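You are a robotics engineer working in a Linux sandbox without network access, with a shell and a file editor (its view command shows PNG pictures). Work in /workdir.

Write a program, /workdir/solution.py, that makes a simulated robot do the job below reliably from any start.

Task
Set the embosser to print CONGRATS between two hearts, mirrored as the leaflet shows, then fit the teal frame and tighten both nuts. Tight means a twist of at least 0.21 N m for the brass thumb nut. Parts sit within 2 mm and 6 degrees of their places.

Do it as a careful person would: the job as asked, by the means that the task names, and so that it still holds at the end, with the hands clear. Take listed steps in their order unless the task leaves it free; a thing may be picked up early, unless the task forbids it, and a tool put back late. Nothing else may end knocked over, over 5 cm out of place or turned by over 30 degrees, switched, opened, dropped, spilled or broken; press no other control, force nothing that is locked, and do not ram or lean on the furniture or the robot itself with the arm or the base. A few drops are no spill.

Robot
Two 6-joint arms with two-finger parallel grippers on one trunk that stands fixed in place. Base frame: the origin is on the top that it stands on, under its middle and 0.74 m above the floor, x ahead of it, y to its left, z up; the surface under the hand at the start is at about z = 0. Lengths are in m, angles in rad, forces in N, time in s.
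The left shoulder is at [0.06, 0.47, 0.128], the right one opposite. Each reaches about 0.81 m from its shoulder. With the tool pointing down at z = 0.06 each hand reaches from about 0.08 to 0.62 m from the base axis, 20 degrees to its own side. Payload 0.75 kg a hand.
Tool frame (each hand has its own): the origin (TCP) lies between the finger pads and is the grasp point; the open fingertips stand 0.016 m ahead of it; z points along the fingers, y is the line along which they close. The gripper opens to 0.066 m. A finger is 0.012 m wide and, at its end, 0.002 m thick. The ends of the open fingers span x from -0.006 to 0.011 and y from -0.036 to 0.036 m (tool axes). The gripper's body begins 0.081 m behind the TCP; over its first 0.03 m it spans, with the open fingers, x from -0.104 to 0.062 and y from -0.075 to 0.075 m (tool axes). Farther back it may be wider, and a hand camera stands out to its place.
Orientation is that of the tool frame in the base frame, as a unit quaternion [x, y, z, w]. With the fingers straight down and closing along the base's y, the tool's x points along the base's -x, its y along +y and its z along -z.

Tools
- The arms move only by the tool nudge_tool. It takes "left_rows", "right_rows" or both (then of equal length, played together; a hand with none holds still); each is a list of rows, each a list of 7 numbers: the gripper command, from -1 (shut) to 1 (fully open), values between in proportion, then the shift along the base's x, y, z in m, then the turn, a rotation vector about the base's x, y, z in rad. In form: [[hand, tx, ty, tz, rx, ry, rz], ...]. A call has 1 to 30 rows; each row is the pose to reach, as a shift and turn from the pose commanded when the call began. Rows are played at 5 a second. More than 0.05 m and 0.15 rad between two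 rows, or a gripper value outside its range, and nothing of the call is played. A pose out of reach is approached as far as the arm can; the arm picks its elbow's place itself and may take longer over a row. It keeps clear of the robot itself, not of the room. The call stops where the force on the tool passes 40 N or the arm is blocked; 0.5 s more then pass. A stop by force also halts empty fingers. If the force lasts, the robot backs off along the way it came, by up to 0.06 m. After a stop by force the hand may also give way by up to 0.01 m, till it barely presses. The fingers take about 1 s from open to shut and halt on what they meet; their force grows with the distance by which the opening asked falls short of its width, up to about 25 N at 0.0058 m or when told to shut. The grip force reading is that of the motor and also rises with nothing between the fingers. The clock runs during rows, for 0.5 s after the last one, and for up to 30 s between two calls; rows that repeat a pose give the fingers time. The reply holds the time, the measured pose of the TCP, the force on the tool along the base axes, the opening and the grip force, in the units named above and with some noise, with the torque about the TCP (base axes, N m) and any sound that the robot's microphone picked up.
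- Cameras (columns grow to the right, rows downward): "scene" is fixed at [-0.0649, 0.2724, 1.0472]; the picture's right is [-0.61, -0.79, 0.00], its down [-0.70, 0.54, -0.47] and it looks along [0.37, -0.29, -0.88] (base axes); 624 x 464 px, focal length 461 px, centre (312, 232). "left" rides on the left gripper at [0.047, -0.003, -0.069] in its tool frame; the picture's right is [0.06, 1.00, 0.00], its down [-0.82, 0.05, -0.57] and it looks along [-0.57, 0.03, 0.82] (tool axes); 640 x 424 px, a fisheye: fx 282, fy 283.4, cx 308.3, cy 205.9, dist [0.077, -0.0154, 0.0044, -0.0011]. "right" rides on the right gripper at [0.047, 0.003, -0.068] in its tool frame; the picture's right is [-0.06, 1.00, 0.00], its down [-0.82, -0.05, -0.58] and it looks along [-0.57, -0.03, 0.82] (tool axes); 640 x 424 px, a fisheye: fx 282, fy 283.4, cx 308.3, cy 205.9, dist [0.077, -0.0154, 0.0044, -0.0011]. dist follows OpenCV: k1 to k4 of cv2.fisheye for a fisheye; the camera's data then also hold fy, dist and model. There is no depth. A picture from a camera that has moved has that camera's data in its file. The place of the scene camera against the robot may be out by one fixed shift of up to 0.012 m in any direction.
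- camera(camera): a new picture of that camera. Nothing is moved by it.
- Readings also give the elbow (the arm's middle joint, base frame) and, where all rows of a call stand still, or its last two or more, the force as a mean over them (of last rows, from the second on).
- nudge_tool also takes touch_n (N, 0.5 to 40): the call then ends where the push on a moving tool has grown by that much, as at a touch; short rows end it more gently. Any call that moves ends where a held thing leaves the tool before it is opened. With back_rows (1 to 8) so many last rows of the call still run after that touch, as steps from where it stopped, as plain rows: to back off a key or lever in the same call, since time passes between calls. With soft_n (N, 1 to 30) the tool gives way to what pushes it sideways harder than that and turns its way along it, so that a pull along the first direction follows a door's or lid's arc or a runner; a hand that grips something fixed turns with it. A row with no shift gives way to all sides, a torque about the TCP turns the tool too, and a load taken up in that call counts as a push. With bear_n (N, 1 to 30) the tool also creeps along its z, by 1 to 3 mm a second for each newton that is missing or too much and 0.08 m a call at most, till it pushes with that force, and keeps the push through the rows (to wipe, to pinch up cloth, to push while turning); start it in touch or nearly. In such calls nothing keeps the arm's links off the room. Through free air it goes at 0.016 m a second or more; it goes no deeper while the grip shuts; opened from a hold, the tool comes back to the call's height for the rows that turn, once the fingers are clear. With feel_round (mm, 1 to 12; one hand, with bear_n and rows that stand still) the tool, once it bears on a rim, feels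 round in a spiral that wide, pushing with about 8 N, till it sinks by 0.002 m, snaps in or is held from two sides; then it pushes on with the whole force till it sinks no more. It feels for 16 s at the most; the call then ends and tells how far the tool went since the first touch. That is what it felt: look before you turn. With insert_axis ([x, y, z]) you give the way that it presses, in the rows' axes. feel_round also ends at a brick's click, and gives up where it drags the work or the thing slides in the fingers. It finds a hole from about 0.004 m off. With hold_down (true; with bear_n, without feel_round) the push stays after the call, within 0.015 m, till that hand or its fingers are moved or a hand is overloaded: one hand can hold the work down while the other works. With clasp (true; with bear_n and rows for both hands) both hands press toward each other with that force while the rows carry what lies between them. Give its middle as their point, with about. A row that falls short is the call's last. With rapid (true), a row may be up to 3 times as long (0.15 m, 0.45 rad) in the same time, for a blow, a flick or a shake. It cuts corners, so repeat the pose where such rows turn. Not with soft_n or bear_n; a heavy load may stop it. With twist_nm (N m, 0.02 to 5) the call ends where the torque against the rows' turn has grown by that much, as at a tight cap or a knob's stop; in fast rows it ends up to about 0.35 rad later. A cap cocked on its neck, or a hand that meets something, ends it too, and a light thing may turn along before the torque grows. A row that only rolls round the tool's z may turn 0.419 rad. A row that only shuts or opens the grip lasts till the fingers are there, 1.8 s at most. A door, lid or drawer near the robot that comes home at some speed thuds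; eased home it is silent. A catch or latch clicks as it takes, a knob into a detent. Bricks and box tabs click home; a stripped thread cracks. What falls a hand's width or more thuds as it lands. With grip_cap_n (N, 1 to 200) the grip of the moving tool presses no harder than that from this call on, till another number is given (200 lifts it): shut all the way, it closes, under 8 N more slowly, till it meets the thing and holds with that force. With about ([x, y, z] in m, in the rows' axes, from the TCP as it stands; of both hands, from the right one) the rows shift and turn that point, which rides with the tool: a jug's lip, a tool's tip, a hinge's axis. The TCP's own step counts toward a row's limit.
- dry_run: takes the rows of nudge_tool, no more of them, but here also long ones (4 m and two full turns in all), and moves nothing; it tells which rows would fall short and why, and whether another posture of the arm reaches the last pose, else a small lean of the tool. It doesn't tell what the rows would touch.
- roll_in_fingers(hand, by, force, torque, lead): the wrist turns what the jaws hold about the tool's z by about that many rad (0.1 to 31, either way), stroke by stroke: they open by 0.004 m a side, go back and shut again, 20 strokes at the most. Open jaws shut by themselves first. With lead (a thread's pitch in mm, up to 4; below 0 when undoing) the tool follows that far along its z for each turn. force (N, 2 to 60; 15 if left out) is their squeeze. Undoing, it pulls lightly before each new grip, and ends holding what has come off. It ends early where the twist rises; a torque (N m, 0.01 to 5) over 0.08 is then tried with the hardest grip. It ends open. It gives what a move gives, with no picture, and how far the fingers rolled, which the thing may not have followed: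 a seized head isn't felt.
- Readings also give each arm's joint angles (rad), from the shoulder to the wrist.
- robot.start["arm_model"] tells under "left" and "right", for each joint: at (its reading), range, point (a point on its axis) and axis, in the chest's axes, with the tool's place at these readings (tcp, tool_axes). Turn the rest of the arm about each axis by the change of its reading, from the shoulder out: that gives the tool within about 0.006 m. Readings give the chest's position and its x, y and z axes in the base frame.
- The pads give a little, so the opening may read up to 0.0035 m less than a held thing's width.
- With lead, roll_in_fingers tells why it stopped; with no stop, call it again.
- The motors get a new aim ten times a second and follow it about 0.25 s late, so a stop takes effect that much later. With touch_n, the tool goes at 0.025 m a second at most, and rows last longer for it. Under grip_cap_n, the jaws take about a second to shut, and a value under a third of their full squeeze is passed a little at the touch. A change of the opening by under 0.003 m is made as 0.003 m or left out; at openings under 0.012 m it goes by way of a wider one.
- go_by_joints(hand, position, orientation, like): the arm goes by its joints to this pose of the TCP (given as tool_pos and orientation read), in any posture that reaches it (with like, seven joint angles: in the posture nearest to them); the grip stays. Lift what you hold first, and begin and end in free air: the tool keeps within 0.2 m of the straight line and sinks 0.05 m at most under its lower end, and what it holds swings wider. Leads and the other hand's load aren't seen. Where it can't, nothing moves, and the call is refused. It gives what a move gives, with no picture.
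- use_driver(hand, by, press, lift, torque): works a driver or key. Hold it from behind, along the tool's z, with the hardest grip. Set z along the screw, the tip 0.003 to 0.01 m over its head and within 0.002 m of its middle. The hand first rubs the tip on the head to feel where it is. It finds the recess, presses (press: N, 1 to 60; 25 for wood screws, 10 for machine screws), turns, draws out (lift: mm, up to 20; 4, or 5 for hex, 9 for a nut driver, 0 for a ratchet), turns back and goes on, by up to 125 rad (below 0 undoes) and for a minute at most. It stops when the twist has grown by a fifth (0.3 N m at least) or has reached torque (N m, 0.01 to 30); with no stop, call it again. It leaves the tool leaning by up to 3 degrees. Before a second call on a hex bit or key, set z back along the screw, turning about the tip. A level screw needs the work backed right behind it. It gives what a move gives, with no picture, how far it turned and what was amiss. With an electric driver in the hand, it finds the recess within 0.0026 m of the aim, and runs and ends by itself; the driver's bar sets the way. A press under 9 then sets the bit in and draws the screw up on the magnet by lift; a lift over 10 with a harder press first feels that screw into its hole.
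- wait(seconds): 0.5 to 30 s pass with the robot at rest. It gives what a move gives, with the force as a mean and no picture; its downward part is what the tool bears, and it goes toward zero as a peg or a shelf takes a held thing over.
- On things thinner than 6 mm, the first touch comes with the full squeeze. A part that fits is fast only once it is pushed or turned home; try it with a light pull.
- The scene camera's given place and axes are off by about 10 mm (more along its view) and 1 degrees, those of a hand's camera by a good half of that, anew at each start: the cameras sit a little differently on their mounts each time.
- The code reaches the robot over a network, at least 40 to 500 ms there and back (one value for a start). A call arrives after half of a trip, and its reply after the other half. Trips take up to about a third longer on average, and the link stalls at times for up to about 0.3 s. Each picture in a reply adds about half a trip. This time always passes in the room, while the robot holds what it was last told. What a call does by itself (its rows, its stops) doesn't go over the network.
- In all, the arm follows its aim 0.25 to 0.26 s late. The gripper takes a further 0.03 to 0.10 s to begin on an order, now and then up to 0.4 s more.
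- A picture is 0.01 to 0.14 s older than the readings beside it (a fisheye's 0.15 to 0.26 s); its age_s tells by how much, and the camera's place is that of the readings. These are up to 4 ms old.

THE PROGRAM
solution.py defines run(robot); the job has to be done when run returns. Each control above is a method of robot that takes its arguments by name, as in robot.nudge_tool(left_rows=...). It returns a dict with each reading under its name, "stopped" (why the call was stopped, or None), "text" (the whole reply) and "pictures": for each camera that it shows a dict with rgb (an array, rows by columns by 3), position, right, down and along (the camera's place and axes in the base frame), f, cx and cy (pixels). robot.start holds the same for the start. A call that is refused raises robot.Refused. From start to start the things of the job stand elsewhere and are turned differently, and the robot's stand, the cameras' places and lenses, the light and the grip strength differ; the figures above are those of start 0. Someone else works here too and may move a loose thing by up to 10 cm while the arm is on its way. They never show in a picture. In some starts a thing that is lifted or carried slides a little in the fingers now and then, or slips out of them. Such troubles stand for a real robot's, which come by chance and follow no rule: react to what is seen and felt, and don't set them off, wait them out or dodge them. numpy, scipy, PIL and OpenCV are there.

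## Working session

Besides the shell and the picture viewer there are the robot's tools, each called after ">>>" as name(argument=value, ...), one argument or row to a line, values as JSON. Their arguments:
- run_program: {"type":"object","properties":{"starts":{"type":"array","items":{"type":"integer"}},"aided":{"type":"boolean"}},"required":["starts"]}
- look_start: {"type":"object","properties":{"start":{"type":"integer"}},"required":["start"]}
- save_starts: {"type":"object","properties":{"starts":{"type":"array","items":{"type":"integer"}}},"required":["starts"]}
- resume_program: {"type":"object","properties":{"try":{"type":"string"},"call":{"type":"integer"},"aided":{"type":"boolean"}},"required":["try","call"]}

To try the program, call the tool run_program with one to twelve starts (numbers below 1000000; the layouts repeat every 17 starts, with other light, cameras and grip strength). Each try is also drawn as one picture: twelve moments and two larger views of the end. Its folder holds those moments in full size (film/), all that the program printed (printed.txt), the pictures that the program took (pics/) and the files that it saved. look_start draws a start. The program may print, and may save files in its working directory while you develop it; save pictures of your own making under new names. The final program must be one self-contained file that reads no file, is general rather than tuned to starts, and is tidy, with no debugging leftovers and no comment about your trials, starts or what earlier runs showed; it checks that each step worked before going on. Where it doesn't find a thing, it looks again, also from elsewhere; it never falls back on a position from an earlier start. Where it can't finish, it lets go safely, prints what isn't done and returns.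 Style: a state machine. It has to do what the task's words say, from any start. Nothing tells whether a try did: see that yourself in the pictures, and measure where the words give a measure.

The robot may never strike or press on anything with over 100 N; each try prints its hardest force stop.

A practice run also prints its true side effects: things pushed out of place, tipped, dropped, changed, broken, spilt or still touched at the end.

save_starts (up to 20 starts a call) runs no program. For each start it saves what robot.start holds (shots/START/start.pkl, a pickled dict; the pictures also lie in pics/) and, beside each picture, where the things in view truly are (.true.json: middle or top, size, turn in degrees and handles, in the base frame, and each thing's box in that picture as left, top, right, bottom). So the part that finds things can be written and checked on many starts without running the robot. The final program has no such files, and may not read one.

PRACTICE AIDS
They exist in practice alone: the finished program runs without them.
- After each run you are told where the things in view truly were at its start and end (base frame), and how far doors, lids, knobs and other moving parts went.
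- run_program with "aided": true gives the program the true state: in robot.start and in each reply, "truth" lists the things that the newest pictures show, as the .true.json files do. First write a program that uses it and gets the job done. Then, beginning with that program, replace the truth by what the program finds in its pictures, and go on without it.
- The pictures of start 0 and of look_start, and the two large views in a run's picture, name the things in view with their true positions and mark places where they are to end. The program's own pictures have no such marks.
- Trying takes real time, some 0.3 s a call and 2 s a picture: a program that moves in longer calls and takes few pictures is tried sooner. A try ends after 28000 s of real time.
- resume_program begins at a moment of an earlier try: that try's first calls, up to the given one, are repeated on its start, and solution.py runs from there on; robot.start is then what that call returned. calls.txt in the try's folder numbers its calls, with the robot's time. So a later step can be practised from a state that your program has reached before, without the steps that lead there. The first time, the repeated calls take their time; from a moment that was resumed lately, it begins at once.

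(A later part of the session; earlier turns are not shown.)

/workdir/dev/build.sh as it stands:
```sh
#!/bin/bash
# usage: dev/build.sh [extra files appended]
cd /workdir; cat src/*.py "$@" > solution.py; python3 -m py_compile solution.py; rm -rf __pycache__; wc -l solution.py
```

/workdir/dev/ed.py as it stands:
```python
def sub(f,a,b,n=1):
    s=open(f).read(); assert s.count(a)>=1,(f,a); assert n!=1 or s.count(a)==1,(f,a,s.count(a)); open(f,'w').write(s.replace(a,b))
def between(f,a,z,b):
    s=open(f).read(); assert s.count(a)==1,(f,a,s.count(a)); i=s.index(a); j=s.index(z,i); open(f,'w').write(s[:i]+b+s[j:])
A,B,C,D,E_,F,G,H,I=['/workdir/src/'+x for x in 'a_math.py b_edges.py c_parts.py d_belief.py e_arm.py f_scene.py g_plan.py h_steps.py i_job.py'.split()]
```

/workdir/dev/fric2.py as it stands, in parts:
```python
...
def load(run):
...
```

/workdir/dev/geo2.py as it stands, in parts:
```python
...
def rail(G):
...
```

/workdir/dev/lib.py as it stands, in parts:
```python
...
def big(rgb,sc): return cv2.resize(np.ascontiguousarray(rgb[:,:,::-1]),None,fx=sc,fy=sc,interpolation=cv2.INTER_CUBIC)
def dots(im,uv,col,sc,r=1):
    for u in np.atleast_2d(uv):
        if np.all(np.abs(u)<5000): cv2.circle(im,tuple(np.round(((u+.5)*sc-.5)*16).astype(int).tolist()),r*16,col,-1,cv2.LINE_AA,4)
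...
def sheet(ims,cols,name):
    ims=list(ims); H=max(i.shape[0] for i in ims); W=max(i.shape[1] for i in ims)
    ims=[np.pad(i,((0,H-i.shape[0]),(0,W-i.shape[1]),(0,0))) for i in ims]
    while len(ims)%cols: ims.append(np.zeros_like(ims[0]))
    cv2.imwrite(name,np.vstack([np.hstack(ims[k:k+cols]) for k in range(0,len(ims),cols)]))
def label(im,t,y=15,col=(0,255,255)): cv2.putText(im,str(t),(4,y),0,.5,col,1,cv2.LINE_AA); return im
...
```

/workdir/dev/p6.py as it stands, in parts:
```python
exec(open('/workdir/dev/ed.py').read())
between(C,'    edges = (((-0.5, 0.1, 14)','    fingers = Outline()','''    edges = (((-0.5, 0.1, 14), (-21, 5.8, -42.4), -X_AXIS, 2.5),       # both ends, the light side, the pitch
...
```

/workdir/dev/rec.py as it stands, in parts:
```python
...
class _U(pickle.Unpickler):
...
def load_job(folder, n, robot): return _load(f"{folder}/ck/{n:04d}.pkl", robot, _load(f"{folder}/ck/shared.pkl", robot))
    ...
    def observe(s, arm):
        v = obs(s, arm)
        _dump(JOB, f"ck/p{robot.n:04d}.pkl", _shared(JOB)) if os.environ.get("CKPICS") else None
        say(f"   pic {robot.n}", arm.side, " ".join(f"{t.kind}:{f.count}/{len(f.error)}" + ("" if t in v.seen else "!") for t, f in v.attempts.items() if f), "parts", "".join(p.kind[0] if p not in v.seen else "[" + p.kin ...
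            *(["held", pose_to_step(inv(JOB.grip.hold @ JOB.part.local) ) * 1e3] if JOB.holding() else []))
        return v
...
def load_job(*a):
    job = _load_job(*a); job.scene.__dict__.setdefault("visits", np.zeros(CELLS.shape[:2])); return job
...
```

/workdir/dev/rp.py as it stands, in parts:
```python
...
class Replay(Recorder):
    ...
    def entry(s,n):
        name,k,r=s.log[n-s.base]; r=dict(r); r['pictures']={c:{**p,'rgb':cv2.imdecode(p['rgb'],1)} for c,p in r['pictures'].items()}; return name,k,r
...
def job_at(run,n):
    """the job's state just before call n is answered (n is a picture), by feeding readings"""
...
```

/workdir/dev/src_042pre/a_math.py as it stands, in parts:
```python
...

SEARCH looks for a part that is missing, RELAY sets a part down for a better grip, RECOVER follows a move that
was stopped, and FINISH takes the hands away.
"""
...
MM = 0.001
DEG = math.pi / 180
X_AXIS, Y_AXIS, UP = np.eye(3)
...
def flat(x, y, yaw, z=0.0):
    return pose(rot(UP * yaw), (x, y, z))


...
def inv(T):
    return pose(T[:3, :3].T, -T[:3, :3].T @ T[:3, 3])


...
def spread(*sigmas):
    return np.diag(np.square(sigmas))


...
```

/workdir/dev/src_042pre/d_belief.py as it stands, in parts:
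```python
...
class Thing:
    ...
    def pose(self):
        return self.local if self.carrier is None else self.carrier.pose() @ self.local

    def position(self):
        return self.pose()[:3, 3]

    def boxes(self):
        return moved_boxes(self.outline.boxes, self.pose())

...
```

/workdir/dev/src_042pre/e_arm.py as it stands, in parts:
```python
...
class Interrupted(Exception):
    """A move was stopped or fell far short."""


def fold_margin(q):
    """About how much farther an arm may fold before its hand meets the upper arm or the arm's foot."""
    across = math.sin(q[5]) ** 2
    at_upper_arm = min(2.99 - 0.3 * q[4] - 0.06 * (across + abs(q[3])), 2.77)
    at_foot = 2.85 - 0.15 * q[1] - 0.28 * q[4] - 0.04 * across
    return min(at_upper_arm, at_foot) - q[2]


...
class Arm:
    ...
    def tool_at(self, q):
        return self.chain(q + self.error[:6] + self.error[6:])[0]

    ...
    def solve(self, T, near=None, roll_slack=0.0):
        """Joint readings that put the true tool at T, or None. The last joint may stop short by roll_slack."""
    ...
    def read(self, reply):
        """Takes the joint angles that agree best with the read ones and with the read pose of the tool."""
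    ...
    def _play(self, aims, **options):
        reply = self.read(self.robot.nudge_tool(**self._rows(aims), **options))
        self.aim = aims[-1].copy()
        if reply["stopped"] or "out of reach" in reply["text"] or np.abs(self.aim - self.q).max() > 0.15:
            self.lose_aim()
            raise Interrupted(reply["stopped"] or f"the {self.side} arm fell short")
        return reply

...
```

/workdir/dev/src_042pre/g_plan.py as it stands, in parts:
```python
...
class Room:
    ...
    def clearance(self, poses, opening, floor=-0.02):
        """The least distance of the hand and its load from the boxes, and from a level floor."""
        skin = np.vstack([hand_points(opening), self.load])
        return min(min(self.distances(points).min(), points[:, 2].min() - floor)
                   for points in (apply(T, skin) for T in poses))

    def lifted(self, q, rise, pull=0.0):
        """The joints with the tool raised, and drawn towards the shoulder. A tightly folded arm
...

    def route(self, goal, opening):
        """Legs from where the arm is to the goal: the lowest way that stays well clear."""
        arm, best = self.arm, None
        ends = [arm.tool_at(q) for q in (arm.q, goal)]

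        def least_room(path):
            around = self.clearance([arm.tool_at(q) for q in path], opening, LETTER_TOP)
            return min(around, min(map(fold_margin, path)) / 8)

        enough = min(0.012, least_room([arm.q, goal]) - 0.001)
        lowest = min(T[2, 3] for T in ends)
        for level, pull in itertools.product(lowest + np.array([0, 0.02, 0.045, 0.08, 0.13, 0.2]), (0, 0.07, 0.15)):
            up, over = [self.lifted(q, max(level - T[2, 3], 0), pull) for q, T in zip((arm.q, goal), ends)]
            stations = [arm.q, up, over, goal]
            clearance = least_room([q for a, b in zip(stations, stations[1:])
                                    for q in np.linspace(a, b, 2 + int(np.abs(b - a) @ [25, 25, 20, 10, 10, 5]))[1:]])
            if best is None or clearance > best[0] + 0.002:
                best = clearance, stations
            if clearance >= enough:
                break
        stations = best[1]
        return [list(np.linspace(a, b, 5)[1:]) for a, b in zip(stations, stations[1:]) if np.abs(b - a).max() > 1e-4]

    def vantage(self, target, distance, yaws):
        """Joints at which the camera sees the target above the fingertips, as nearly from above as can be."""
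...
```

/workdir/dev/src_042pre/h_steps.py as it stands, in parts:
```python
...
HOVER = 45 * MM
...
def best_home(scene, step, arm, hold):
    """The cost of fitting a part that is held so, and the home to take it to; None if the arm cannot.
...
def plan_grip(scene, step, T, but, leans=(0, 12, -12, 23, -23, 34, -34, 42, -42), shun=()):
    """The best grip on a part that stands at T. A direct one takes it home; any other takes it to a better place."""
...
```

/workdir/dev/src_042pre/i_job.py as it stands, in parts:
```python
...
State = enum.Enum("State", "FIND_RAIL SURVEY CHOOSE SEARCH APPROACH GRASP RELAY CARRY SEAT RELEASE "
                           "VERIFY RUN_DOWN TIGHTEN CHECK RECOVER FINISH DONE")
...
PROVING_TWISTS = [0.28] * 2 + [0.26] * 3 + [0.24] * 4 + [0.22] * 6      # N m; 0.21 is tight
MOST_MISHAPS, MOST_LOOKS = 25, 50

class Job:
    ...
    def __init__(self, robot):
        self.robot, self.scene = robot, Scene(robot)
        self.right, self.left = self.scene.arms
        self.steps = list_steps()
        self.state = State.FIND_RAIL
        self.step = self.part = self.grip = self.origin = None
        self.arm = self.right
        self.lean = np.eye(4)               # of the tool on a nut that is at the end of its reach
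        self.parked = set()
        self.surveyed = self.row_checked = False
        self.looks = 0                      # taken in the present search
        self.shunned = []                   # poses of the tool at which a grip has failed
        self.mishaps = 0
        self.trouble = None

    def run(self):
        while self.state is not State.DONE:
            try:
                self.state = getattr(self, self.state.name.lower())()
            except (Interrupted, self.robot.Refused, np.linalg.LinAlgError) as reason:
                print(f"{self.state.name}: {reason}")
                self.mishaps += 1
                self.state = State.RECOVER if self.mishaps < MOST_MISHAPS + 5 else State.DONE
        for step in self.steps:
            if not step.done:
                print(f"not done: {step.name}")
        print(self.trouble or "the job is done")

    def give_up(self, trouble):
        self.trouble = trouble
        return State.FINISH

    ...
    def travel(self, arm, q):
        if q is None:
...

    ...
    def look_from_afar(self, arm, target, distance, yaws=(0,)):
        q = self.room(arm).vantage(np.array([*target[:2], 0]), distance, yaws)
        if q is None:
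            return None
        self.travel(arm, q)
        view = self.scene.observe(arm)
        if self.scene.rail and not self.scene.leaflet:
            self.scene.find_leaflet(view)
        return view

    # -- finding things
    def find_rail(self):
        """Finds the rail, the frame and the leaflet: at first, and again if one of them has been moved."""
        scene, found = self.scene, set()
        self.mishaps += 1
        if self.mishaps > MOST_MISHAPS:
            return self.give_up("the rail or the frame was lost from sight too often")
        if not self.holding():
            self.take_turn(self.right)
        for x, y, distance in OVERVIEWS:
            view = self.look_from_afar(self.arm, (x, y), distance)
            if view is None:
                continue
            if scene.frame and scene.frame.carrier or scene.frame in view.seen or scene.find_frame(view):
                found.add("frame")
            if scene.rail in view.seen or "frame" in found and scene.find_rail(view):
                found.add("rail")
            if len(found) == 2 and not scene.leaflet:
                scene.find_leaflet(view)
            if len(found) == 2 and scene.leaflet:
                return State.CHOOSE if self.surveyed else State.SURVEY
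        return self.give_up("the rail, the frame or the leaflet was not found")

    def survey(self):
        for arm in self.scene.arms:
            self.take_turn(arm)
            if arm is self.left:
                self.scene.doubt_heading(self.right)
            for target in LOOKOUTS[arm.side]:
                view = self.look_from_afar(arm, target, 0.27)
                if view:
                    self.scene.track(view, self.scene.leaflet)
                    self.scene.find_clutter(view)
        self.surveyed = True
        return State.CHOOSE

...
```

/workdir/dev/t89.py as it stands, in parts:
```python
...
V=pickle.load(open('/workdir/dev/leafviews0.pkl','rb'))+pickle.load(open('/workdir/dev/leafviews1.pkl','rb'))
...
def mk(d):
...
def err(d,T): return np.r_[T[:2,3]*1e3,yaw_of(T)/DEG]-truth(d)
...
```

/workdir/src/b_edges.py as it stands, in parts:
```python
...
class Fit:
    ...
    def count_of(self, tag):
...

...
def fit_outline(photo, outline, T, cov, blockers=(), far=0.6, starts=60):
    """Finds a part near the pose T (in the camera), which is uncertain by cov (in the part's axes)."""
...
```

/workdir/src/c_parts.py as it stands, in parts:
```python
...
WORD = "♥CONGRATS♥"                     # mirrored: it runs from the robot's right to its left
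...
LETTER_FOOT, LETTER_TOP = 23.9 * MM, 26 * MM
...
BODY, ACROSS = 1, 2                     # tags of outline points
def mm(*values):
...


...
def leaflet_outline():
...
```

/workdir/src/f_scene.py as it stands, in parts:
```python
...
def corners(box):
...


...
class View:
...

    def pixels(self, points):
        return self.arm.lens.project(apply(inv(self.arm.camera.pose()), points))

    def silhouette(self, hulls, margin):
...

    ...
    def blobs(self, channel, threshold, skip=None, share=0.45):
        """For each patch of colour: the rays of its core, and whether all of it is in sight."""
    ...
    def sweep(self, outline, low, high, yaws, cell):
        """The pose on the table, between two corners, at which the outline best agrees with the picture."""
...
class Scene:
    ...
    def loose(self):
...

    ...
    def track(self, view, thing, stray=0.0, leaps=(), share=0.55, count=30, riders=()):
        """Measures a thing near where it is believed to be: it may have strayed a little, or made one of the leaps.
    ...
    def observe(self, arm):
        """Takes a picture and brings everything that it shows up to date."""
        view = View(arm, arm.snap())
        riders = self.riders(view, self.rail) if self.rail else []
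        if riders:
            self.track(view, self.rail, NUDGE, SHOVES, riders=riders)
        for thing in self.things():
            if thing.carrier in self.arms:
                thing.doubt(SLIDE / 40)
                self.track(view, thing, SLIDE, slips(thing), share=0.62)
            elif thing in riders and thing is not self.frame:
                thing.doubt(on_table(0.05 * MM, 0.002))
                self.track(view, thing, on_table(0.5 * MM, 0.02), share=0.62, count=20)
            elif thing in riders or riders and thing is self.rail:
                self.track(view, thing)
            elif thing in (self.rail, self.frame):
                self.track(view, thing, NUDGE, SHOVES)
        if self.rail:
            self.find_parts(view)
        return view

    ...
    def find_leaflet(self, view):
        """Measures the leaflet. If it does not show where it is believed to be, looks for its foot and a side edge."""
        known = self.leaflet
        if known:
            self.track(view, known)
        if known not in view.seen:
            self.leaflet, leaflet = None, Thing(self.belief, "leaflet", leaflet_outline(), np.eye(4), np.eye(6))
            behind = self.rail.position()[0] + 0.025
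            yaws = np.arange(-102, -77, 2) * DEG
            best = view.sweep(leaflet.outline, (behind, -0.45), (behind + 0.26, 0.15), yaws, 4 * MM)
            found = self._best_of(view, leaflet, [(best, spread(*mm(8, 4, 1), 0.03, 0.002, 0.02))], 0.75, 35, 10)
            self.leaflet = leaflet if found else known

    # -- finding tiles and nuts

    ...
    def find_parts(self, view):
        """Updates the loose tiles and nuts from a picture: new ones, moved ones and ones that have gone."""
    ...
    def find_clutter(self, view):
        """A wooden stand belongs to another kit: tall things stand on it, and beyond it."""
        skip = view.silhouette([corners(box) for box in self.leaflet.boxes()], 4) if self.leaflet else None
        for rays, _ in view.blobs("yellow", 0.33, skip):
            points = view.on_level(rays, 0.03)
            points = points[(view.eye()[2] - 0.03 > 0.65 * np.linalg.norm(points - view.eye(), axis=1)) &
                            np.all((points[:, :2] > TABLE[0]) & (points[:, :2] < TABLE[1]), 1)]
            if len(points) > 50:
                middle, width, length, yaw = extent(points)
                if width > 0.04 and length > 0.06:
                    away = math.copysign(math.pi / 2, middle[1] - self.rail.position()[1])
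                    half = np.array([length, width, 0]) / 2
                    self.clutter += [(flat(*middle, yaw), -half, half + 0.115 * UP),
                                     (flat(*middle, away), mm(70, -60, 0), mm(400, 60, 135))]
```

```bash
cd /workdir && cat > /tmp/e2.py <<'EOF'
exec(open('/workdir/dev/ed.py').read())
sub(F,'''            behind = self.rail.position()[0] + 0.025
''','''            behind = max(bar.position()[0] for bar in (self.rail, self.frame) if bar and not bar.carrier) + 0.025
''')
sub(F,"(behind + 0.26, 0.15)","(behind + 0.2, 0.15)")
EOF
python3 /tmp/e2.py && cat > dev/t95.py <<'EOF'
exec(open('/workdir/dev/t89.py').read().split("if __name__")[0])
import time
o=leaflet_outline(); rows=[]
for d in V[int(sys.argv[1])::2]:
    v=mk(d); behind=max(d['rail'][0,3],d['frame'][0,3])+.025; t=time.time()
    T=v.sweep(o,(behind,-.45),(behind+.2,.15),np.arange(-102,-77,2)*DEG,4*MM)
    f=fit_outline(v.photo,o,inv(d['cam'])@T,2*spread(*mm(8,4,1),.03,.002,.02),starts=300)
    ok=bool(f and f.share>.75 and f.count>35 and f.count_of(ACROSS)>=10)
    rows.append((d['run'],d['n'],d['early'],ok,f and f.count,f and f.share,f and f.count_of(ACROSS),err(d,d['cam']@f.T) if f else None,time.time()-t))
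pickle.dump(rows,open(f'/tmp/rows{sys.argv[1]}.pkl','wb'))
EOF
(python3 dev/t95.py 0 & python3 dev/t95.py 1; wait); python3 - <<'EOF'
import pickle,numpy as np,collections
np.set_printoptions(precision=1,suppress=True)
R=pickle.load(open('/tmp/rows0.pkl','rb'))+pickle.load(open('/tmp/rows1.pkl','rb'))
ok=[r for r in R if r[3]]; E=np.array([r[7] for r in ok]); print(len(R),len(ok),np.abs(E).max(0),E.std(0),'t',np.mean([r[8] for r in R]))
for r in ok:
    if abs(r[7][0])>20 or abs(r[7][1])>25: print('bad',r)
by=collections.defaultdict(list)
for r in sorted(R,key=lambda r:(r[0],r[1])):
    if r[2]: by[r[0]].append(r)
print(len(by),'runs; first overview ok',sum(v[0][3] for v in by.values()),'any',sum(any(x[3] for x in v) for v in by.values()))
for k,v in by.items():
    if not v[0][3]: print(k,[(x[1],x[3],x[4],x[5] and round(x[5],2),x[6],x[7]) for x in v])
EOF
```

```text
765 439 [27.9 35.3  6.6] [ 6.5 10.9  1.2] t 0.23496910762163548
bad ('041_start114', 23, False, True, 39, 0.9512195121951219, 14, array([-23.6,   7.3,   1.9]), 0.2319812774658203)
bad ('036_start97', 7, True, True, 49, 0.9245283018867925, 24, array([ 20.1, -15.7,  -5.2]), 0.21388459205627441)
bad ('036_start97', 15, False, True, 51, 0.9807692307692307, 11, array([ 27.9, -35.3,  -6.6]), 0.22620677947998047)
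bad ('041_start114', 21, False, True, 52, 1.0, 24, array([-21.2,   4.7,   1.8]), 0.24502801895141602)
bad ('041_start114', 25, False, True, 46, 1.0, 15, array([-23.3,   4.8,   1.8]), 0.23935198783874512)
48 runs; first overview ok 22 any 41
035_start69 [(3, False, 48, 0.83, 2, array([ 4.4, 22.5, -1.9]))]
035_start74 [(3, False, 40, 1.0, 0, array([-11.4,  49. ,   0.1])), (5, False, 42, 0.98, 1, array([-6.4, 26.3,  0.7])), (7, True, 53, 1.0, 24, array([-6.1, 18.3,  1.3])), (9, True, 62, 1.0, 24, array([-5.8, 14.2,  1.3]))]
035_start77 [(3, False, 60, 1.0, 8, array([ 5. , -0.3, -3.7]))]
035_start79 [(3, False, 34, 0.63, 1, array([ 15.8, -82.8,   0.6])), (5, False, 42, 0.91, 2, array([ 13.2, -12.8,   0.4])), (7, True, 54, 1.0, 24, array([10.8,  1.3, -0. ]))]
035_start82 [(3, False, 34, 0.51, 0, array([ 7.6, 80.6, -2.6])), (5, False, 31, 0.76, 2, array([   3.4, -104.5,   -1.2])), (7, True, 42, 0.89, 24, array([-0.6,  6.9,  1.2])), (9, False, 33, 1.0, 0, array([-1.2,  0.5,  1.3])), (11, True, 66, 0.96, 13, array([-3.1,  5. ,  1.2]))]
035_start84 [(3, False, 35, 0.78, 0, array([ 8.9, 45.9, -1.6])), (5, True, 50, 1.0, 10, array([6.5, 8.6, 0.2]))]
036_start101 [(3, False, 40, 0.7, 0, array([-4.2, 53.9,  2. ])), (5, False, 43, 0.96, 1, array([-5. , 38.3,  1.8])), (7, True, 55, 1.0, 24, array([-5.2, 23.9,  2. ]))]
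036_start85 [(3, False, 50, 0.78, 1, array([16.2, 31.2, -4.9]))]
036_start87 [(3, False, 40, 1.0, 2, array([-4.2,  6.1,  0.6])), (5, True, 54, 1.0, 12, array([4.2, 1.9, 0.4]))]
036_start92 [(3, False, 48, 0.96, 4, array([1.2, 8.2, 1. ]))]
036_start95 [(3, False, 31, 0.53, 0, array([  0.8, -59.3,   0.1])), (5, False, 30, 0.86, 0, array([  2. , -65.1,   0.5])), (7, True, 48, 1.0, 24, array([-1.6, 15.6,  1.5])), (9, True, 55, 1.0, 24, array([-1.4, 11.7,  1.9]))]
036_start96 [(3, False, 37, 0.69, 4, array([  10.8, -107.1,    0. ])), (5, False, 41, 1.0, 1, array([ 10. , -38.4,   0.6])), (7, True, 50, 1.0, 24, array([6.8, 4.1, 0.2]))]
036_start97 [(3, False, 31, 0.86, 3, array([ 3.2, 51.4, -5.9])), (5, False, 31, 0.82, 0, array([ 4.2, 58.3, -5.5])), (7, True, 49, 0.92, 24, array([ 20.1, -15.7,  -5.2]))]
037_start104 [(3, False, 36, 1.0, 1, array([ 5.1, 21.3, -0.5])), (5, False, 42, 1.0, 2, array([ 3.4, 58.9,  0.1])), (7, True, 54, 0.96, 24, array([ 3. , 12. ,  0.8]))]
037_start107 [(3, False, 32, 0.62, 1, array([  8.9, -28.3,   1.6])), (5, True, 58, 1.0, 24, array([8.5, 4.3, 1.2]))]
037_start108 [(3, False, 41, 0.98, 1, array([-8.2, 28.4, -0.1])), (5, False, 48, 1.0, 5, array([-5.4,  8.6,  0.5]))]
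037_start109 [(3, False, 9, 0.17, 1, array([ 28.9, -95.5,  11.1])), (5, False, 36, 1.0, 2, array([  1.3, -32.3,   0.7])), (7, True, 50, 1.0, 24, array([-1.7, 13.1,  1.5])), (9, True, 57, 1.0, 24, array([-2.4,  8.8,  1.4]))]
037_start112 [(3, False, 33, 0.61, 0, array([  4.9, -43.3,   0.5])), (5, False, 36, 1.0, 1, array([  4.5, -33. ,   0.7])), (7, True, 51, 1.0, 24, array([ 1. , 14.4,  1.5])), (9, True, 58, 1.0, 24, array([ 0.2, 10. ,  1.5]))]
037_start113 [(3, False, 37, 0.65, 1, array([ -8.3, -66.5,   1.1])), (5, False, 43, 1.0, 2, array([ -1.6, -22.6,   1.9]))]
041_start114 [(3, False, 34, 0.97, 2, array([-4.2, 37.9, -5.5])), (5, False, 7, 0.12, 0, array([  1.1,  78.4, -12.1])), (7, True, 46, 1.0, 24, array([-15.1,   3.4,   1.7]))]
041_start116 [(3, False, 35, 0.65, 1, array([ 7.8, 81.5, -2.4])), (5, False, 32, 1.0, 0, array([  4.4, -55.5,  -1.5])), (7, True, 48, 1.0, 24, array([0.3, 7.8, 1.1])), (9, True, 58, 1.0, 24, array([-0.6,  4.6,  1.2]))]
041_start118 [(3, False, 32, 0.57, 0, array([ 9.2, 50.4, -2.2])), (5, False, 38, 1.0, 1, array([ 5.3, 56.4,  0.6])), (7, True, 50, 1.0, 24, array([ 1.6, 15.8,  1.5]))]
041_start119 [(3, False, 52, 0.84, 1, array([13.5, 11.2, -5. ]))]
041_start121 [(3, False, 40, 1.0, 5, array([ 7.1, 22.8, -0.6])), (5, False, 43, 0.98, 4, array([ 5.9, 21.8,  0.6])), (7, True, 55, 0.96, 24, array([ 3.9, 14. ,  1. ]))]
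041_start124 [(3, False, 34, 1.0, 2, array([ 7. , 10.8,  1.5])), (5, True, 55, 1.0, 24, array([7.8, 4.5, 1.3]))]
041_start125 [(3, False, 37, 0.86, 0, array([-10.6, -47. ,  -0.1])), (5, False, 39, 0.85, 1, array([ -6.4, -35. ,   1. ])), (7, True, 49, 0.94, 24, array([-5.7, 17.4,  1.3]))]
```

```bash
cd /workdir && cat dev/rp.py dev/rec.py; cat dev/summ.py
```

```text
import re
exec(open('/workdir/dev/lib.py').read()); exec(open('/workdir/dev/rec.py').read())
def read_log(run):
    f=open(f'/workdir/runs/{run}/log.pkl','rb'); out=[]
    while True:
        try: e=pickle.load(f)
        except Exception: return out
        if isinstance(e,list): return e
        out.append(e)
class Done(BaseException): pass
class Replay(Recorder):
    class Refused(Exception): pass
    def __init__(s, run, n=0, stop=10**9):
        s.log=read_log(run); s.start=s.log[0][2]; s.stop=stop; s.clock=0; s.now=[]
        m=re.findall(r'^RESUME *= *\(.*, *(\d+)\)',open(f'/workdir/runs/{run}/solution.py').read(),re.M); s.base=int(m[-1]) if m else 0; s.n=n
    def entry(s,n):
        name,k,r=s.log[n-s.base]; r=dict(r); r['pictures']={c:{**p,'rgb':cv2.imdecode(p['rgb'],1)} for c,p in r['pictures'].items()}; return name,k,r
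    def __getattr__(s,name):
        def call(**k):
            s.n+=1
            if s.n>s.stop or s.n-s.base>=len(s.log): raise Done()
            nm,_,r=s.entry(s.n); assert nm==name,(s.n,nm,name); s.clock=r.get('clock',s.clock); s.now=r.get('truth',s.now); return r
        return call
def job_at(run,n):
    """the job's state just before call n is answered (n is a picture), by feeding readings"""
    cks=sorted(int(f[:4]) for f in os.listdir(f'/workdir/runs/{run}/ck') if f[0] in '01'); k=max(c for c in cks if c<n)
    R=REP.get(run) or REP.setdefault(run,Replay(run)); R.n=k; job=load_job(f'/workdir/runs/{run}',k,R)
    for i in range(k+1,n):
        nm,kw,r=R.entry(i); R.n=i
        if nm=='camera': R.n=i-1; job.scene.observe(job.right if kw['camera']=='right' else job.left)
        else:
            for a in job.scene.arms: a.read(r) if a.side+'_rows' in kw or kw.get('hand')==a.side else None
    R.n=n-1
    return job,R,(job.right if R.entry(n)[1]['camera']=='right' else job.left)
REP={}
def show(run,n,sc=3,box=None,draw=True):
    job,R,arm=job_at(run,n); v=job.scene.observe(arm); im=big(R.entry(n)[2]['pictures'][arm.side]['rgb'],sc)
    if draw:
        for t,f in v.attempts.items(): drawfit(im,arm.lens,f,sc,{'rail':(255,128,0),'frame':(0,255,255)}.get(t.kind,(0,255,0)))
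    if box: im=im[box[1]*sc:box[3]*sc,box[0]*sc:box[2]*sc].copy()
    return label(im,f'{run} {n}'),job,v
if __name__=='__main__':
    run=sys.argv[1]; sc=int(sys.argv[2]); box=eval(sys.argv[3]); cols=int(sys.argv[4])
    sheet([show(run,abs(int(n)),sc,box,int(n)>0)[0] for n in sys.argv[5:]],cols,'/workdir/dev/a.png')

# ---- development harness
import pickle, time, traceback, sys, os, io
np.set_printoptions(precision=1, suppress=True, linewidth=200)
class Recorder:
    def __init__(s, robot):
        s._r = robot; s.start = robot.start; s.Refused = robot.Refused; s.file = open("log.pkl", "wb"); s.note("start", {}, robot.start); s.t0 = time.time(); s.clock = 0; s.n = 0; s.now = robot.start.get("truth", [])
    def __getattr__(s, name):
        f = getattr(s._r, name)
        def call(**k):
            r = f(**k); s.clock = r.get("clock", s.clock); s.n += 1; s.last = r
            c = dict(r); c["pictures"] = {n: {**p, "rgb": cv2.imencode(".png", p["rgb"])[1]} for n, p in r.get("pictures", {}).items()}
            s.note(name, k, c)
            if time.time() - s.t0 > LIMIT * 60: raise TimeoutError("dev time limit")
            if r.get("truth"): s.now = r["truth"]
            return r
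        return call
    def note(s, *e): pickle.dump(e, s.file); s.file.flush()
    def save(s): s.file.close()
class _P(pickle.Pickler):
    def persistent_id(s, o):
        if isinstance(o, Recorder): return ("robot",)
        if isinstance(o, enum.Enum): return ("state", o.name)
        if isinstance(o, type) and globals().get(o.__name__) is o: return ("class", o.__name__)
        if id(o) in s.shared: return ("shared", s.shared[id(o)])
class _U(pickle.Unpickler):
    def persistent_load(s, p):
        return s.robot if p[0] == "robot" else State[p[1]] if p[0] == "state" else s.shared[p[1]] if p[0] == "shared" else globals()[p[1]]
def _shared(job): return [job.scene.glyphs, job.scene.templates, job.right.lens, job.left.lens] + [g.outline for g in job.scene.glyphs.values()]
def _dump(o, name, shared=()):
    p = _P(open(name, "wb")); p.shared = {id(x): i for i, x in enumerate(shared)}; p.dump(o)
def _load(name, robot, shared=()):
    u = _U(open(name, "rb")); u.robot = robot; u.shared = shared; return u.load()
def load_job(folder, n, robot): return _load(f"{folder}/ck/{n:04d}.pkl", robot, _load(f"{folder}/ck/shared.pkl", robot))
LOG = None
def say(*a): print(*a, file=LOG, flush=True)
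def instrument(robot):
    obs = Scene.observe
    def observe(s, arm):
        v = obs(s, arm)
        _dump(JOB, f"ck/p{robot.n:04d}.pkl", _shared(JOB)) if os.environ.get("CKPICS") else None
        say(f"   pic {robot.n}", arm.side, " ".join(f"{t.kind}:{f.count}/{len(f.error)}" + ("" if t in v.seen else "!") for t, f in v.attempts.items() if f), "parts", "".join(p.kind[0] if p not in v.seen else "[" + p.kind[0] + "]" for p in s.loose()),
            *(["held", pose_to_step(inv(JOB.grip.hold @ JOB.part.local) ) * 1e3] if JOB.holding() else []))
        return v
    Scene.observe = observe
    tj = Arm.turn_joints
    def turn_joints(s, step, joints):
        q = s.q; tj(s, step, joints)
        say(f"   turn {robot.n}", (step * 1e3)[joints], "got", (s.q - q) * 1e3, *(["at", pose_to_step(inv(JOB.place(0)) @ JOB.part.pose()) * 1e3] if JOB.holding() else []))
    Arm.turn_joints = turn_joints
    sk = Job.stroke
    def stroke(s, turn, pace, squeeze, twist):
        at = (inv(s.arm.pose()) @ s.part.pose())[:3, 3] * 1e3; r = sk(s, turn, pace, squeeze, twist)
        t = [x for x in robot.now if "nut" in x["name"] and np.linalg.norm(np.array(x["centre"][:2]) - s.part.position()[:2]) < .04] + [x for x in robot.now if "rail" in x["name"]]
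        say(f"   stroke {robot.n}", turn, twist, r, at, "h %.2f" % (s.height() * 1e3), *(["yaw", (t[0]["yaw"] - t[1]["yaw"]) % 360, t[0]["centre"][2], t[1]["centre"][:2], t[1]["yaw"]] if len(t) == 2 else []))
        return r
    Job.stroke = stroke
    for st in State:
        name = st.name.lower()
        if not hasattr(Job, name): continue
        def wrapped(s, f=getattr(Job, name), name=name):
            _dump(s, f"ck/{robot.n:04d}.pkl", _shared(s)) if not os.path.exists(f"ck/{robot.n:04d}.pkl") else None
            t = time.process_time(); say(f"{robot.n} t={robot.clock:.0f} {name}", s.step.name if s.step else "", s.arm.side)
            try: r = f(s)
            except Interrupted as e: say("   STOP", str(e)[:100]); raise
            if name == "choose" and r is State.APPROACH: say("   grip", s.grip.arm.side, s.part.position() * 1e3, "direct", s.grip.direct, "cost %.1f" % s.grip.cost, "open", s.grip.opening, "q", [round(float(x), 2) for x in s.grip.q], "cpu %.1f" % (time.process_time() - t))
            if name == "grasp": say("   opening", s.arm.opening)
            if name == "verify": say("   done", bool(s.step.part), pose_to_step(inv(s.place(0)) @ s.part.pose()) * 1e3)
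            return r
        setattr(Job, name, wrapped)
def run(robot):
    global JOB, LOG
    robot = Recorder(robot); os.makedirs("ck", exist_ok=True); LOG = open("trace.txt", "w")
    try:
        if RESUME: JOB = load_job(*RESUME, robot); robot.n = RESUME[1]
        else: JOB = Job(robot)
        _dump(_shared(JOB), "ck/shared.pkl"); instrument(robot)
        (globals().get("experiment") or Job.run)(JOB)
        print("errors", [a.error[:6] / DEG for a in JOB.scene.arms], "clock", robot.clock)
    except Exception: traceback.print_exc(file=sys.stdout)
    finally: robot.save()
RESUME = None; LIMIT = 75; cv2.setNumThreads(1)
_load_job = load_job
def load_job(*a):
    job = _load_job(*a); job.scene.__dict__.setdefault("visits", np.zeros(CELLS.shape[:2])); return job
_load_job2 = load_job
def load_job(*a):
    job = _load_job2(*a)
    for s in job.steps: s.__dict__.setdefault("screwed", False)
    return job
import sys,re,glob,collections
for run in sorted(glob.glob(f'/workdir/runs/{sys.argv[1]}_*')):
    L=open(run+'/trace.txt').read().split('\n'); c=collections.Counter(); cur=None; pics=0; seats=[]; tight=[]; downs=[]
    blocks=[]
    for l in L:
        m=re.match(r'(\d+) t=(\d+) (\w+) (.*) (\w+)$',l)
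        if m: blocks.append([m[3],m[4],m[5],[]]); c[m[3]]+=1
        elif blocks: blocks[-1][3].append(l)
    seats=''.join(str(min(sum(' pic ' in l for l in b[3]),9)) for b in blocks if b[0]=='seat')
    turns=max([sum(' turn ' in l for l in b[3]) for b in blocks if b[0]=='seat'] or [0])
    tight=[(b[2][0],sum('stroke' in l for l in b[3])) for b in blocks if b[0]=='tighten']
    downs=[sum('stroke' in l for l in b[3]) for b in blocks if b[0]=='run_down']
    print(run.split('_')[-1],'find',c['find_rail'],'search',c['search'],'appr',c['approach'],'grasp',c['grasp'],'relay',c['relay'],'seatpics',seats,'maxturns',turns,'down',downs,'tight',tight,'stops',[l.strip()[5:45] for l in L if 'STOP' in l])
```

```bash
cd /workdir && cat runs/0[34]*/trace.txt | grep STOP | sed 's/[0-9.]\+/N/g' | sort | uniq -c | sort -rn | head -20; cat > /tmp/e3.py <<'EOF'
exec(open('/workdir/dev/ed.py').read())
sub(F,'''        if self.rail:
            self.find_parts(view)''','''        if self.leaflet:
            self.find_parts(view)''')
sub(F,'''        skip = view.silhouette([corners(box) for box in self.leaflet.boxes()], 4) if self.leaflet else None
        for rays, _ in view.blobs("yellow", 0.33, skip):''','''        skip = view.silhouette([corners(box) for box in self.leaflet.boxes()], 4) | (view.photo.channels["red"] > 0.35)
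        for rays, _ in view.blobs("yellow", 0.33, skip):''')
sub(F,'''                    half = np.array([length, width, 0]) / 2
                    self.clutter += [(flat(*middle, yaw), -half, half + 0.115 * UP),
''','''                    half, rim = np.array([length, width, 0]) / 2, mm(12, 12, 0)
                    self.clutter += [(flat(*middle, yaw), -half, half + 0.035 * UP),
                                     (flat(*middle, yaw), rim - half, half - rim + 0.115 * UP),
''')
sub(F,'''    def pixels(self, points):''','''    def belies(self, thing):
        """Whether much of the thing should have shown, and little of it did."""
        fit = self.attempts.get(thing)
        return fit is not None and len(fit.error) > 50 and fit.share < 0.4

    def pixels(self, points):''')
between(G,"    def route(self, goal, opening):","        stations = best[1]",'''    def route(self, goal, opening):
        """Legs from where the arm is to the goal: the lowest way that stays well clear, but near its ends."""
        arm, best = self.arm, None

        def room_at(q):
            T = arm.tool_at(q)
            return T[:3, 3], min(self.clearance([T], opening, LETTER_TOP), fold_margin(q) / 8)

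        def to_spare(q):
            place, room = room_at(q)
            return room - min(0.012, *(tight - 0.001 + 0.1 * np.linalg.norm(place - end) for end, tight in ends))

        ends = room_at(arm.q), room_at(goal)
        heights = [end[2] for end, _ in ends]
        for rise, pull in itertools.product((0, 0.02, 0.045, 0.08, 0.13, 0.2), (0, 0.07, 0.15)):
            up, over = [self.lifted(q, max(min(heights) + rise - z, 0), pull) for q, z in zip((arm.q, goal), heights)]
            stations = [arm.q, up, over, goal]
            spare = min(to_spare(q) for a, b in zip(stations, stations[1:])
                        for q in np.linspace(a, b, 2 + int(np.abs(b - a) @ [25, 25, 20, 10, 10, 5]))[1:])
            if best is None or spare > best[0] + 0.002 or spare >= 0:
                best = spare, stations
            if spare >= 0:
                break
''')
EOF
python3 /tmp/e3.py; sed -n '/def route/,/def vantage/p' src/g_plan.py | tail -6
```

```text
     37    STOP the right arm fell short
      8    STOP something is in the way
      6    STOP stopped in row N (right hand): the held thing left the tool; the commanded pose is now the measured 
      4    STOP the fingers did not close on the part for tile N (heart)
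      4    STOP stopped in row N (right hand): the force on the tool passed its limit at N N (the readings are from
      3    STOP stopped in row N (right hand): the held thing left the tool; the commanded pose is now the measured
      3    STOP stopped in row N (right hand): the force on the tool passed its limit at N N (the readings are fro
      2    STOP the right arm cannot reach
      2    STOP the left arm fell short
      1    STOP the nut does not show on its stud
      1    STOP the fingers did not close on the part for tile N (A)
      1    STOP stopped in row N (left hand): the force on the tool passed its limit at N N (the readings are from
            if spare >= 0:
                break
        stations = best[1]
        return [list(np.linspace(a, b, 5)[1:]) for a, b in zip(stations, stations[1:]) if np.abs(b - a).max() > 1e-4]

    def vantage(self, target, distance, yaws):
```

```bash
cd /workdir && grep -h "force on the tool" runs/041_start125/printed.txt | head -2; cat > /tmp/e4.py <<'EOF'
exec(open('/workdir/dev/ed.py').read())
sub(E_,'''    """A move was stopped or fell far short."""
''','''    """A move was stopped or fell far short."""


class Bumped(Interrupted):
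    """A move was stopped by something that the hand met."""
''')
sub(E_,'''            raise Interrupted(reply["stopped"] or f"the {self.side} arm fell short")
''','''            reason = reply["stopped"] or f"the {self.side} arm fell short"
            raise Bumped(reason) if "force on the tool" in reason or "blocked" in reason else Interrupted(reason)
''')
sub(I,'''                self.mishaps += 1
                self.state = State.RECOVER if self.mishaps < MOST_MISHAPS + 5 else State.DONE
''','''                self.bumped = isinstance(reason, Bumped)
                self.mishaps += BUMP_MISHAPS if self.bumped else 1
                self.state = State.RECOVER if self.mishaps < MOST_MISHAPS + 2 * BUMP_MISHAPS else State.DONE
''')
sub(I,"MOST_MISHAPS, MOST_LOOKS = 25, 50","MOST_MISHAPS, BUMP_MISHAPS, MOST_LOOKS = 25, 6, 50")
sub(I,'''        self.mishaps = 0
''','''        self.mishaps, self.bumped = 0, False
''')
sub(I,'''        self.travel(arm, q)
        view = self.scene.observe(arm)
        if self.scene.rail and not self.scene.leaflet:
            self.scene.find_leaflet(view)
        return view
''','''        self.travel(arm, q)
        return self.scene.observe(arm)
''')
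sub(I,'''            if len(found) == 2 and not scene.leaflet:
                scene.find_leaflet(view)
            if len(found) == 2 and scene.leaflet:
                return State.CHOOSE if self.surveyed else State.SURVEY
        return self.give_up("the rail, the frame or the leaflet was not found")
''','''            if len(found) == 2 and scene.find_leaflet(view):
                break
        if len(found) < 2 or not scene.leaflet:
            return self.give_up("the rail, the frame or the leaflet was not found")
        return State.CHOOSE if self.surveyed else State.SURVEY
''')
sub(I,"self.scene.track(view, self.scene.leaflet)","self.scene.find_leaflet(view)")
sub(F,'''            self.leaflet = leaflet if found else known
''','''            self.leaflet = leaflet if found else known
        return self.leaflet in view.seen
''')
sub(I,'''        self.scene.observe(arm)
        return State.CHOOSE

    def finish(self):''','''        view = self.scene.observe(arm)
        moved = self.bumped or view.belies(self.scene.rail) or view.belies(self.scene.frame)
        return State.FIND_RAIL if moved else State.CHOOSE

    def finish(self):''')
sub(A,'''SEARCH looks for a part that is missing, RELAY sets a part down for a better grip, RECOVER follows a move that
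was stopped, and FINISH takes the hands away.''','''SEARCH looks for a part that is missing, RELAY sets a part down for a better grip (or stands a fallen nut up),
RECOVER follows a move that was stopped, and FINISH takes the hands away.''')
EOF
python3 /tmp/e4.py; dev/build.sh dev/rec.py; cat > dev/t96.py <<'EOF'
exec(open('/workdir/dev/rp.py').read().split("if __name__")[0])
import time
old={}; exec(''.join(open(f).read() for f in sorted(glob.glob('/workdir/dev/src_042pre/*.py'))),old)
diff=collections.Counter(); tt=[0,0]
for run in sorted(glob.glob('/workdir/runs/041_*'))[int(sys.argv[1])::2]:
    R=Replay(run.split('/')[-1])
    for l in open(run+'/trace.txt'):
        m=re.match(r'(\d+) t=\d+ (approach|carry) ',l)
        if not m: continue
        job=load_job(run,int(m[1]),R)
        try:
            if m[2]=='approach':
                if job.grip is None or job.grip.arm is not job.arm: continue
                arm=job.arm; room=job.room(); q=room.lifted(job.grip.q,HOVER); op=job.grip.opening
            else:
                arm=job.arm; room=job.room(); fin=best_home(job.scene,job.step,arm,inv(job.part.local)); job.step.home=fin[1]
                q=room.lifted(arm.solve(job.place(job.step.mouth+4*MM)@inv(job.part.local),roll_slack=.2),.026); op=arm.opening
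        except Exception as e: diff['err']+=1; continue
        t=time.time(); a=old['Room'].route(room,q,op); tt[0]+=time.time()-t; t=time.time(); b=room.route(q,op); tt[1]+=time.time()-t
        top=lambda legs: max([arm.tool_at(x)[2,3] for leg in legs for x in leg] or [0])
        d=round((top(b)-top(a))*1e3); diff[m[2],d if abs(d)<3 else int(round(d,-1))]+=1
print(dict(diff),tt)
EOF
(python3 dev/t96.py 0 & python3 dev/t96.py 1; wait)
```

```text
APPROACH: stopped in row 17 (right hand): the force on the tool passed its limit at 44 N (the readings are from after the stop); the commanded pose is now the measured one
APPROACH: stopped in row 5 (right hand): the force on the tool passed its limit at 50 N (the readings are from after the stop); the commanded pose is now the measured one
2383 solution.py
{('carry', 0): 72, ('approach', 0): 81, ('carry', 10): 4, ('carry', 20): 1, ('carry', 2): 1} [29.74778723716736, 40.400328397750854]
{('carry', 0): 50, ('approach', 0): 83, ('carry', 10): 10, ('carry', 40): 1, ('carry', 2): 1, ('carry', 20): 1} [37.09388589859009, 49.83480477333069]
```

```bash
cd /workdir && cat > dev/t97.py <<'EOF'
exec(open('/workdir/dev/rp.py').read().split("if __name__")[0])
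run=sys.argv[1]; L=open(f'/workdir/runs/{run}/trace.txt').read().split('\n')
i=[k for k,l in enumerate(L) if ' survey ' in l][0]; pics=[]
for l in L[i+1:]:
    m=re.match(r'   pic (\d+)',l)
    if m: pics.append(int(m[1]))
    elif re.match(r'\d+ t=',l): n0=int(l.split()[0]); break
cl=[]; ims=[]
for n in pics:
    job,R,arm=job_at(run,n); v=job.scene.observe(arm); job.scene.clutter=[]; job.scene.find_clutter(v); cl+=job.scene.clutter
    if job.scene.clutter:
        im=big(R.entry(n)[2]['pictures'][arm.side]['rgb'],1)
        for b,c in zip(job.scene.clutter,itertools.cycle([(0,255,0),(255,0,0),(0,0,255)])):
            C8=corners(b)
            for a,z in itertools.combinations(range(8),2):
                if bin(a^z).count('1')==1: dots(im,v.pixels(np.linspace(C8[a],C8[z],25)),c,1)
        ims.append(label(im,n))
sheet(ims[:4],2,'/workdir/dev/a.png')
job=load_job('/workdir/runs/'+run,n0,R); sc=job.scene
for name,c in (('old',sc.clutter),('new',cl)):
    sc.clutter=c
    print(name,len(c),[(p.kind,(lambda g: g and (g.arm.side[0],round(g.cost,1)))(plan_grip(sc,[s for s in job.steps if s.kind==p.kind][0],p.pose(),[p]))) for p in sc.loose() if p.kind in WORD+'nut' and p.position()[1]>0])
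EOF
python3 dev/t97.py 041_start121
```

```text
old 6 [('♥', ('r', np.float64(0.2))), ('nut', ('l', np.float64(13.9))), ('S', ('l', np.float64(12.6))), ('N', None)]
new 9 [('♥', ('r', np.float64(0.2))), ('nut', ('l', np.float64(13.9))), ('S', ('l', np.float64(12.3))), ('N', ('l', np.float64(15.4)))]
```

View /workdir/dev/a.png

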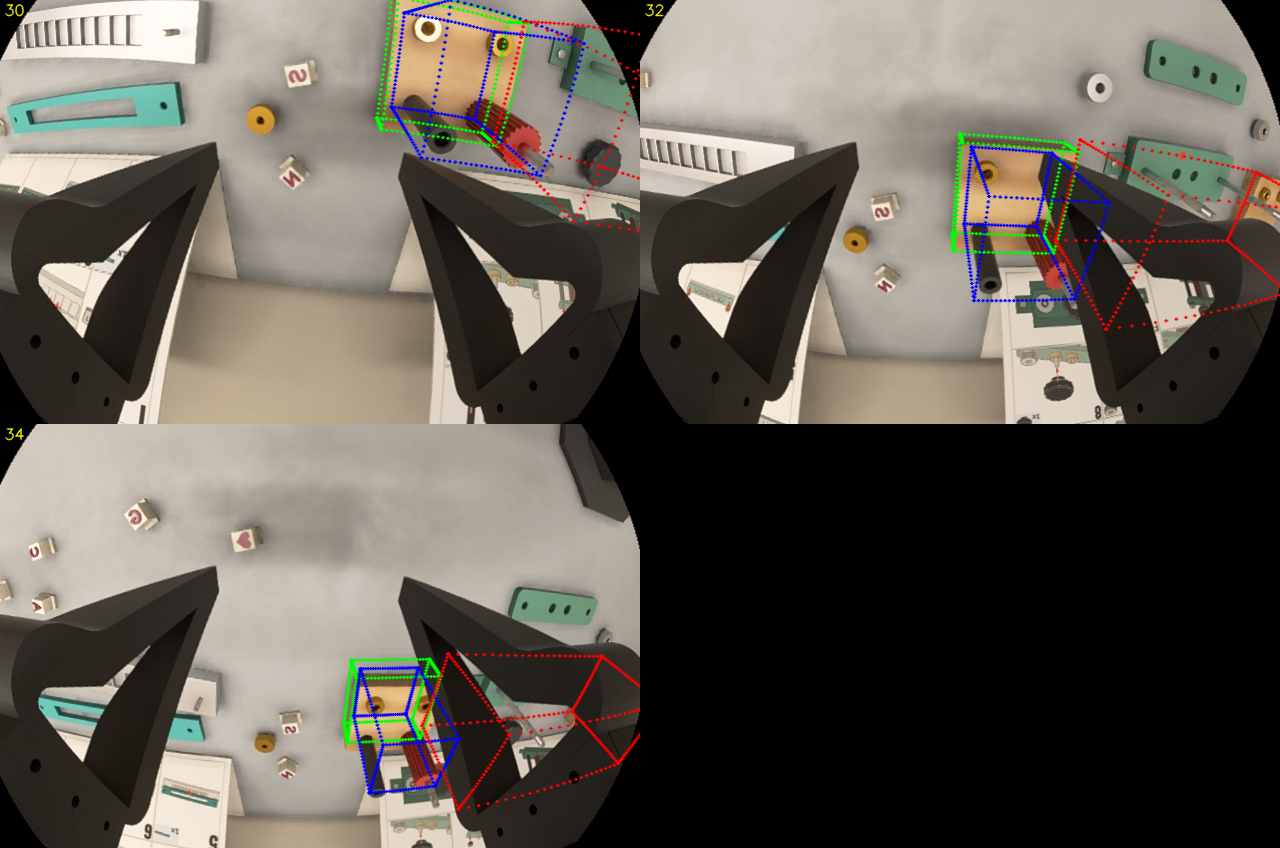

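```bash
cd /workdir && dev/build.sh dev/rec.py
```

```text
2383 solution.py
```

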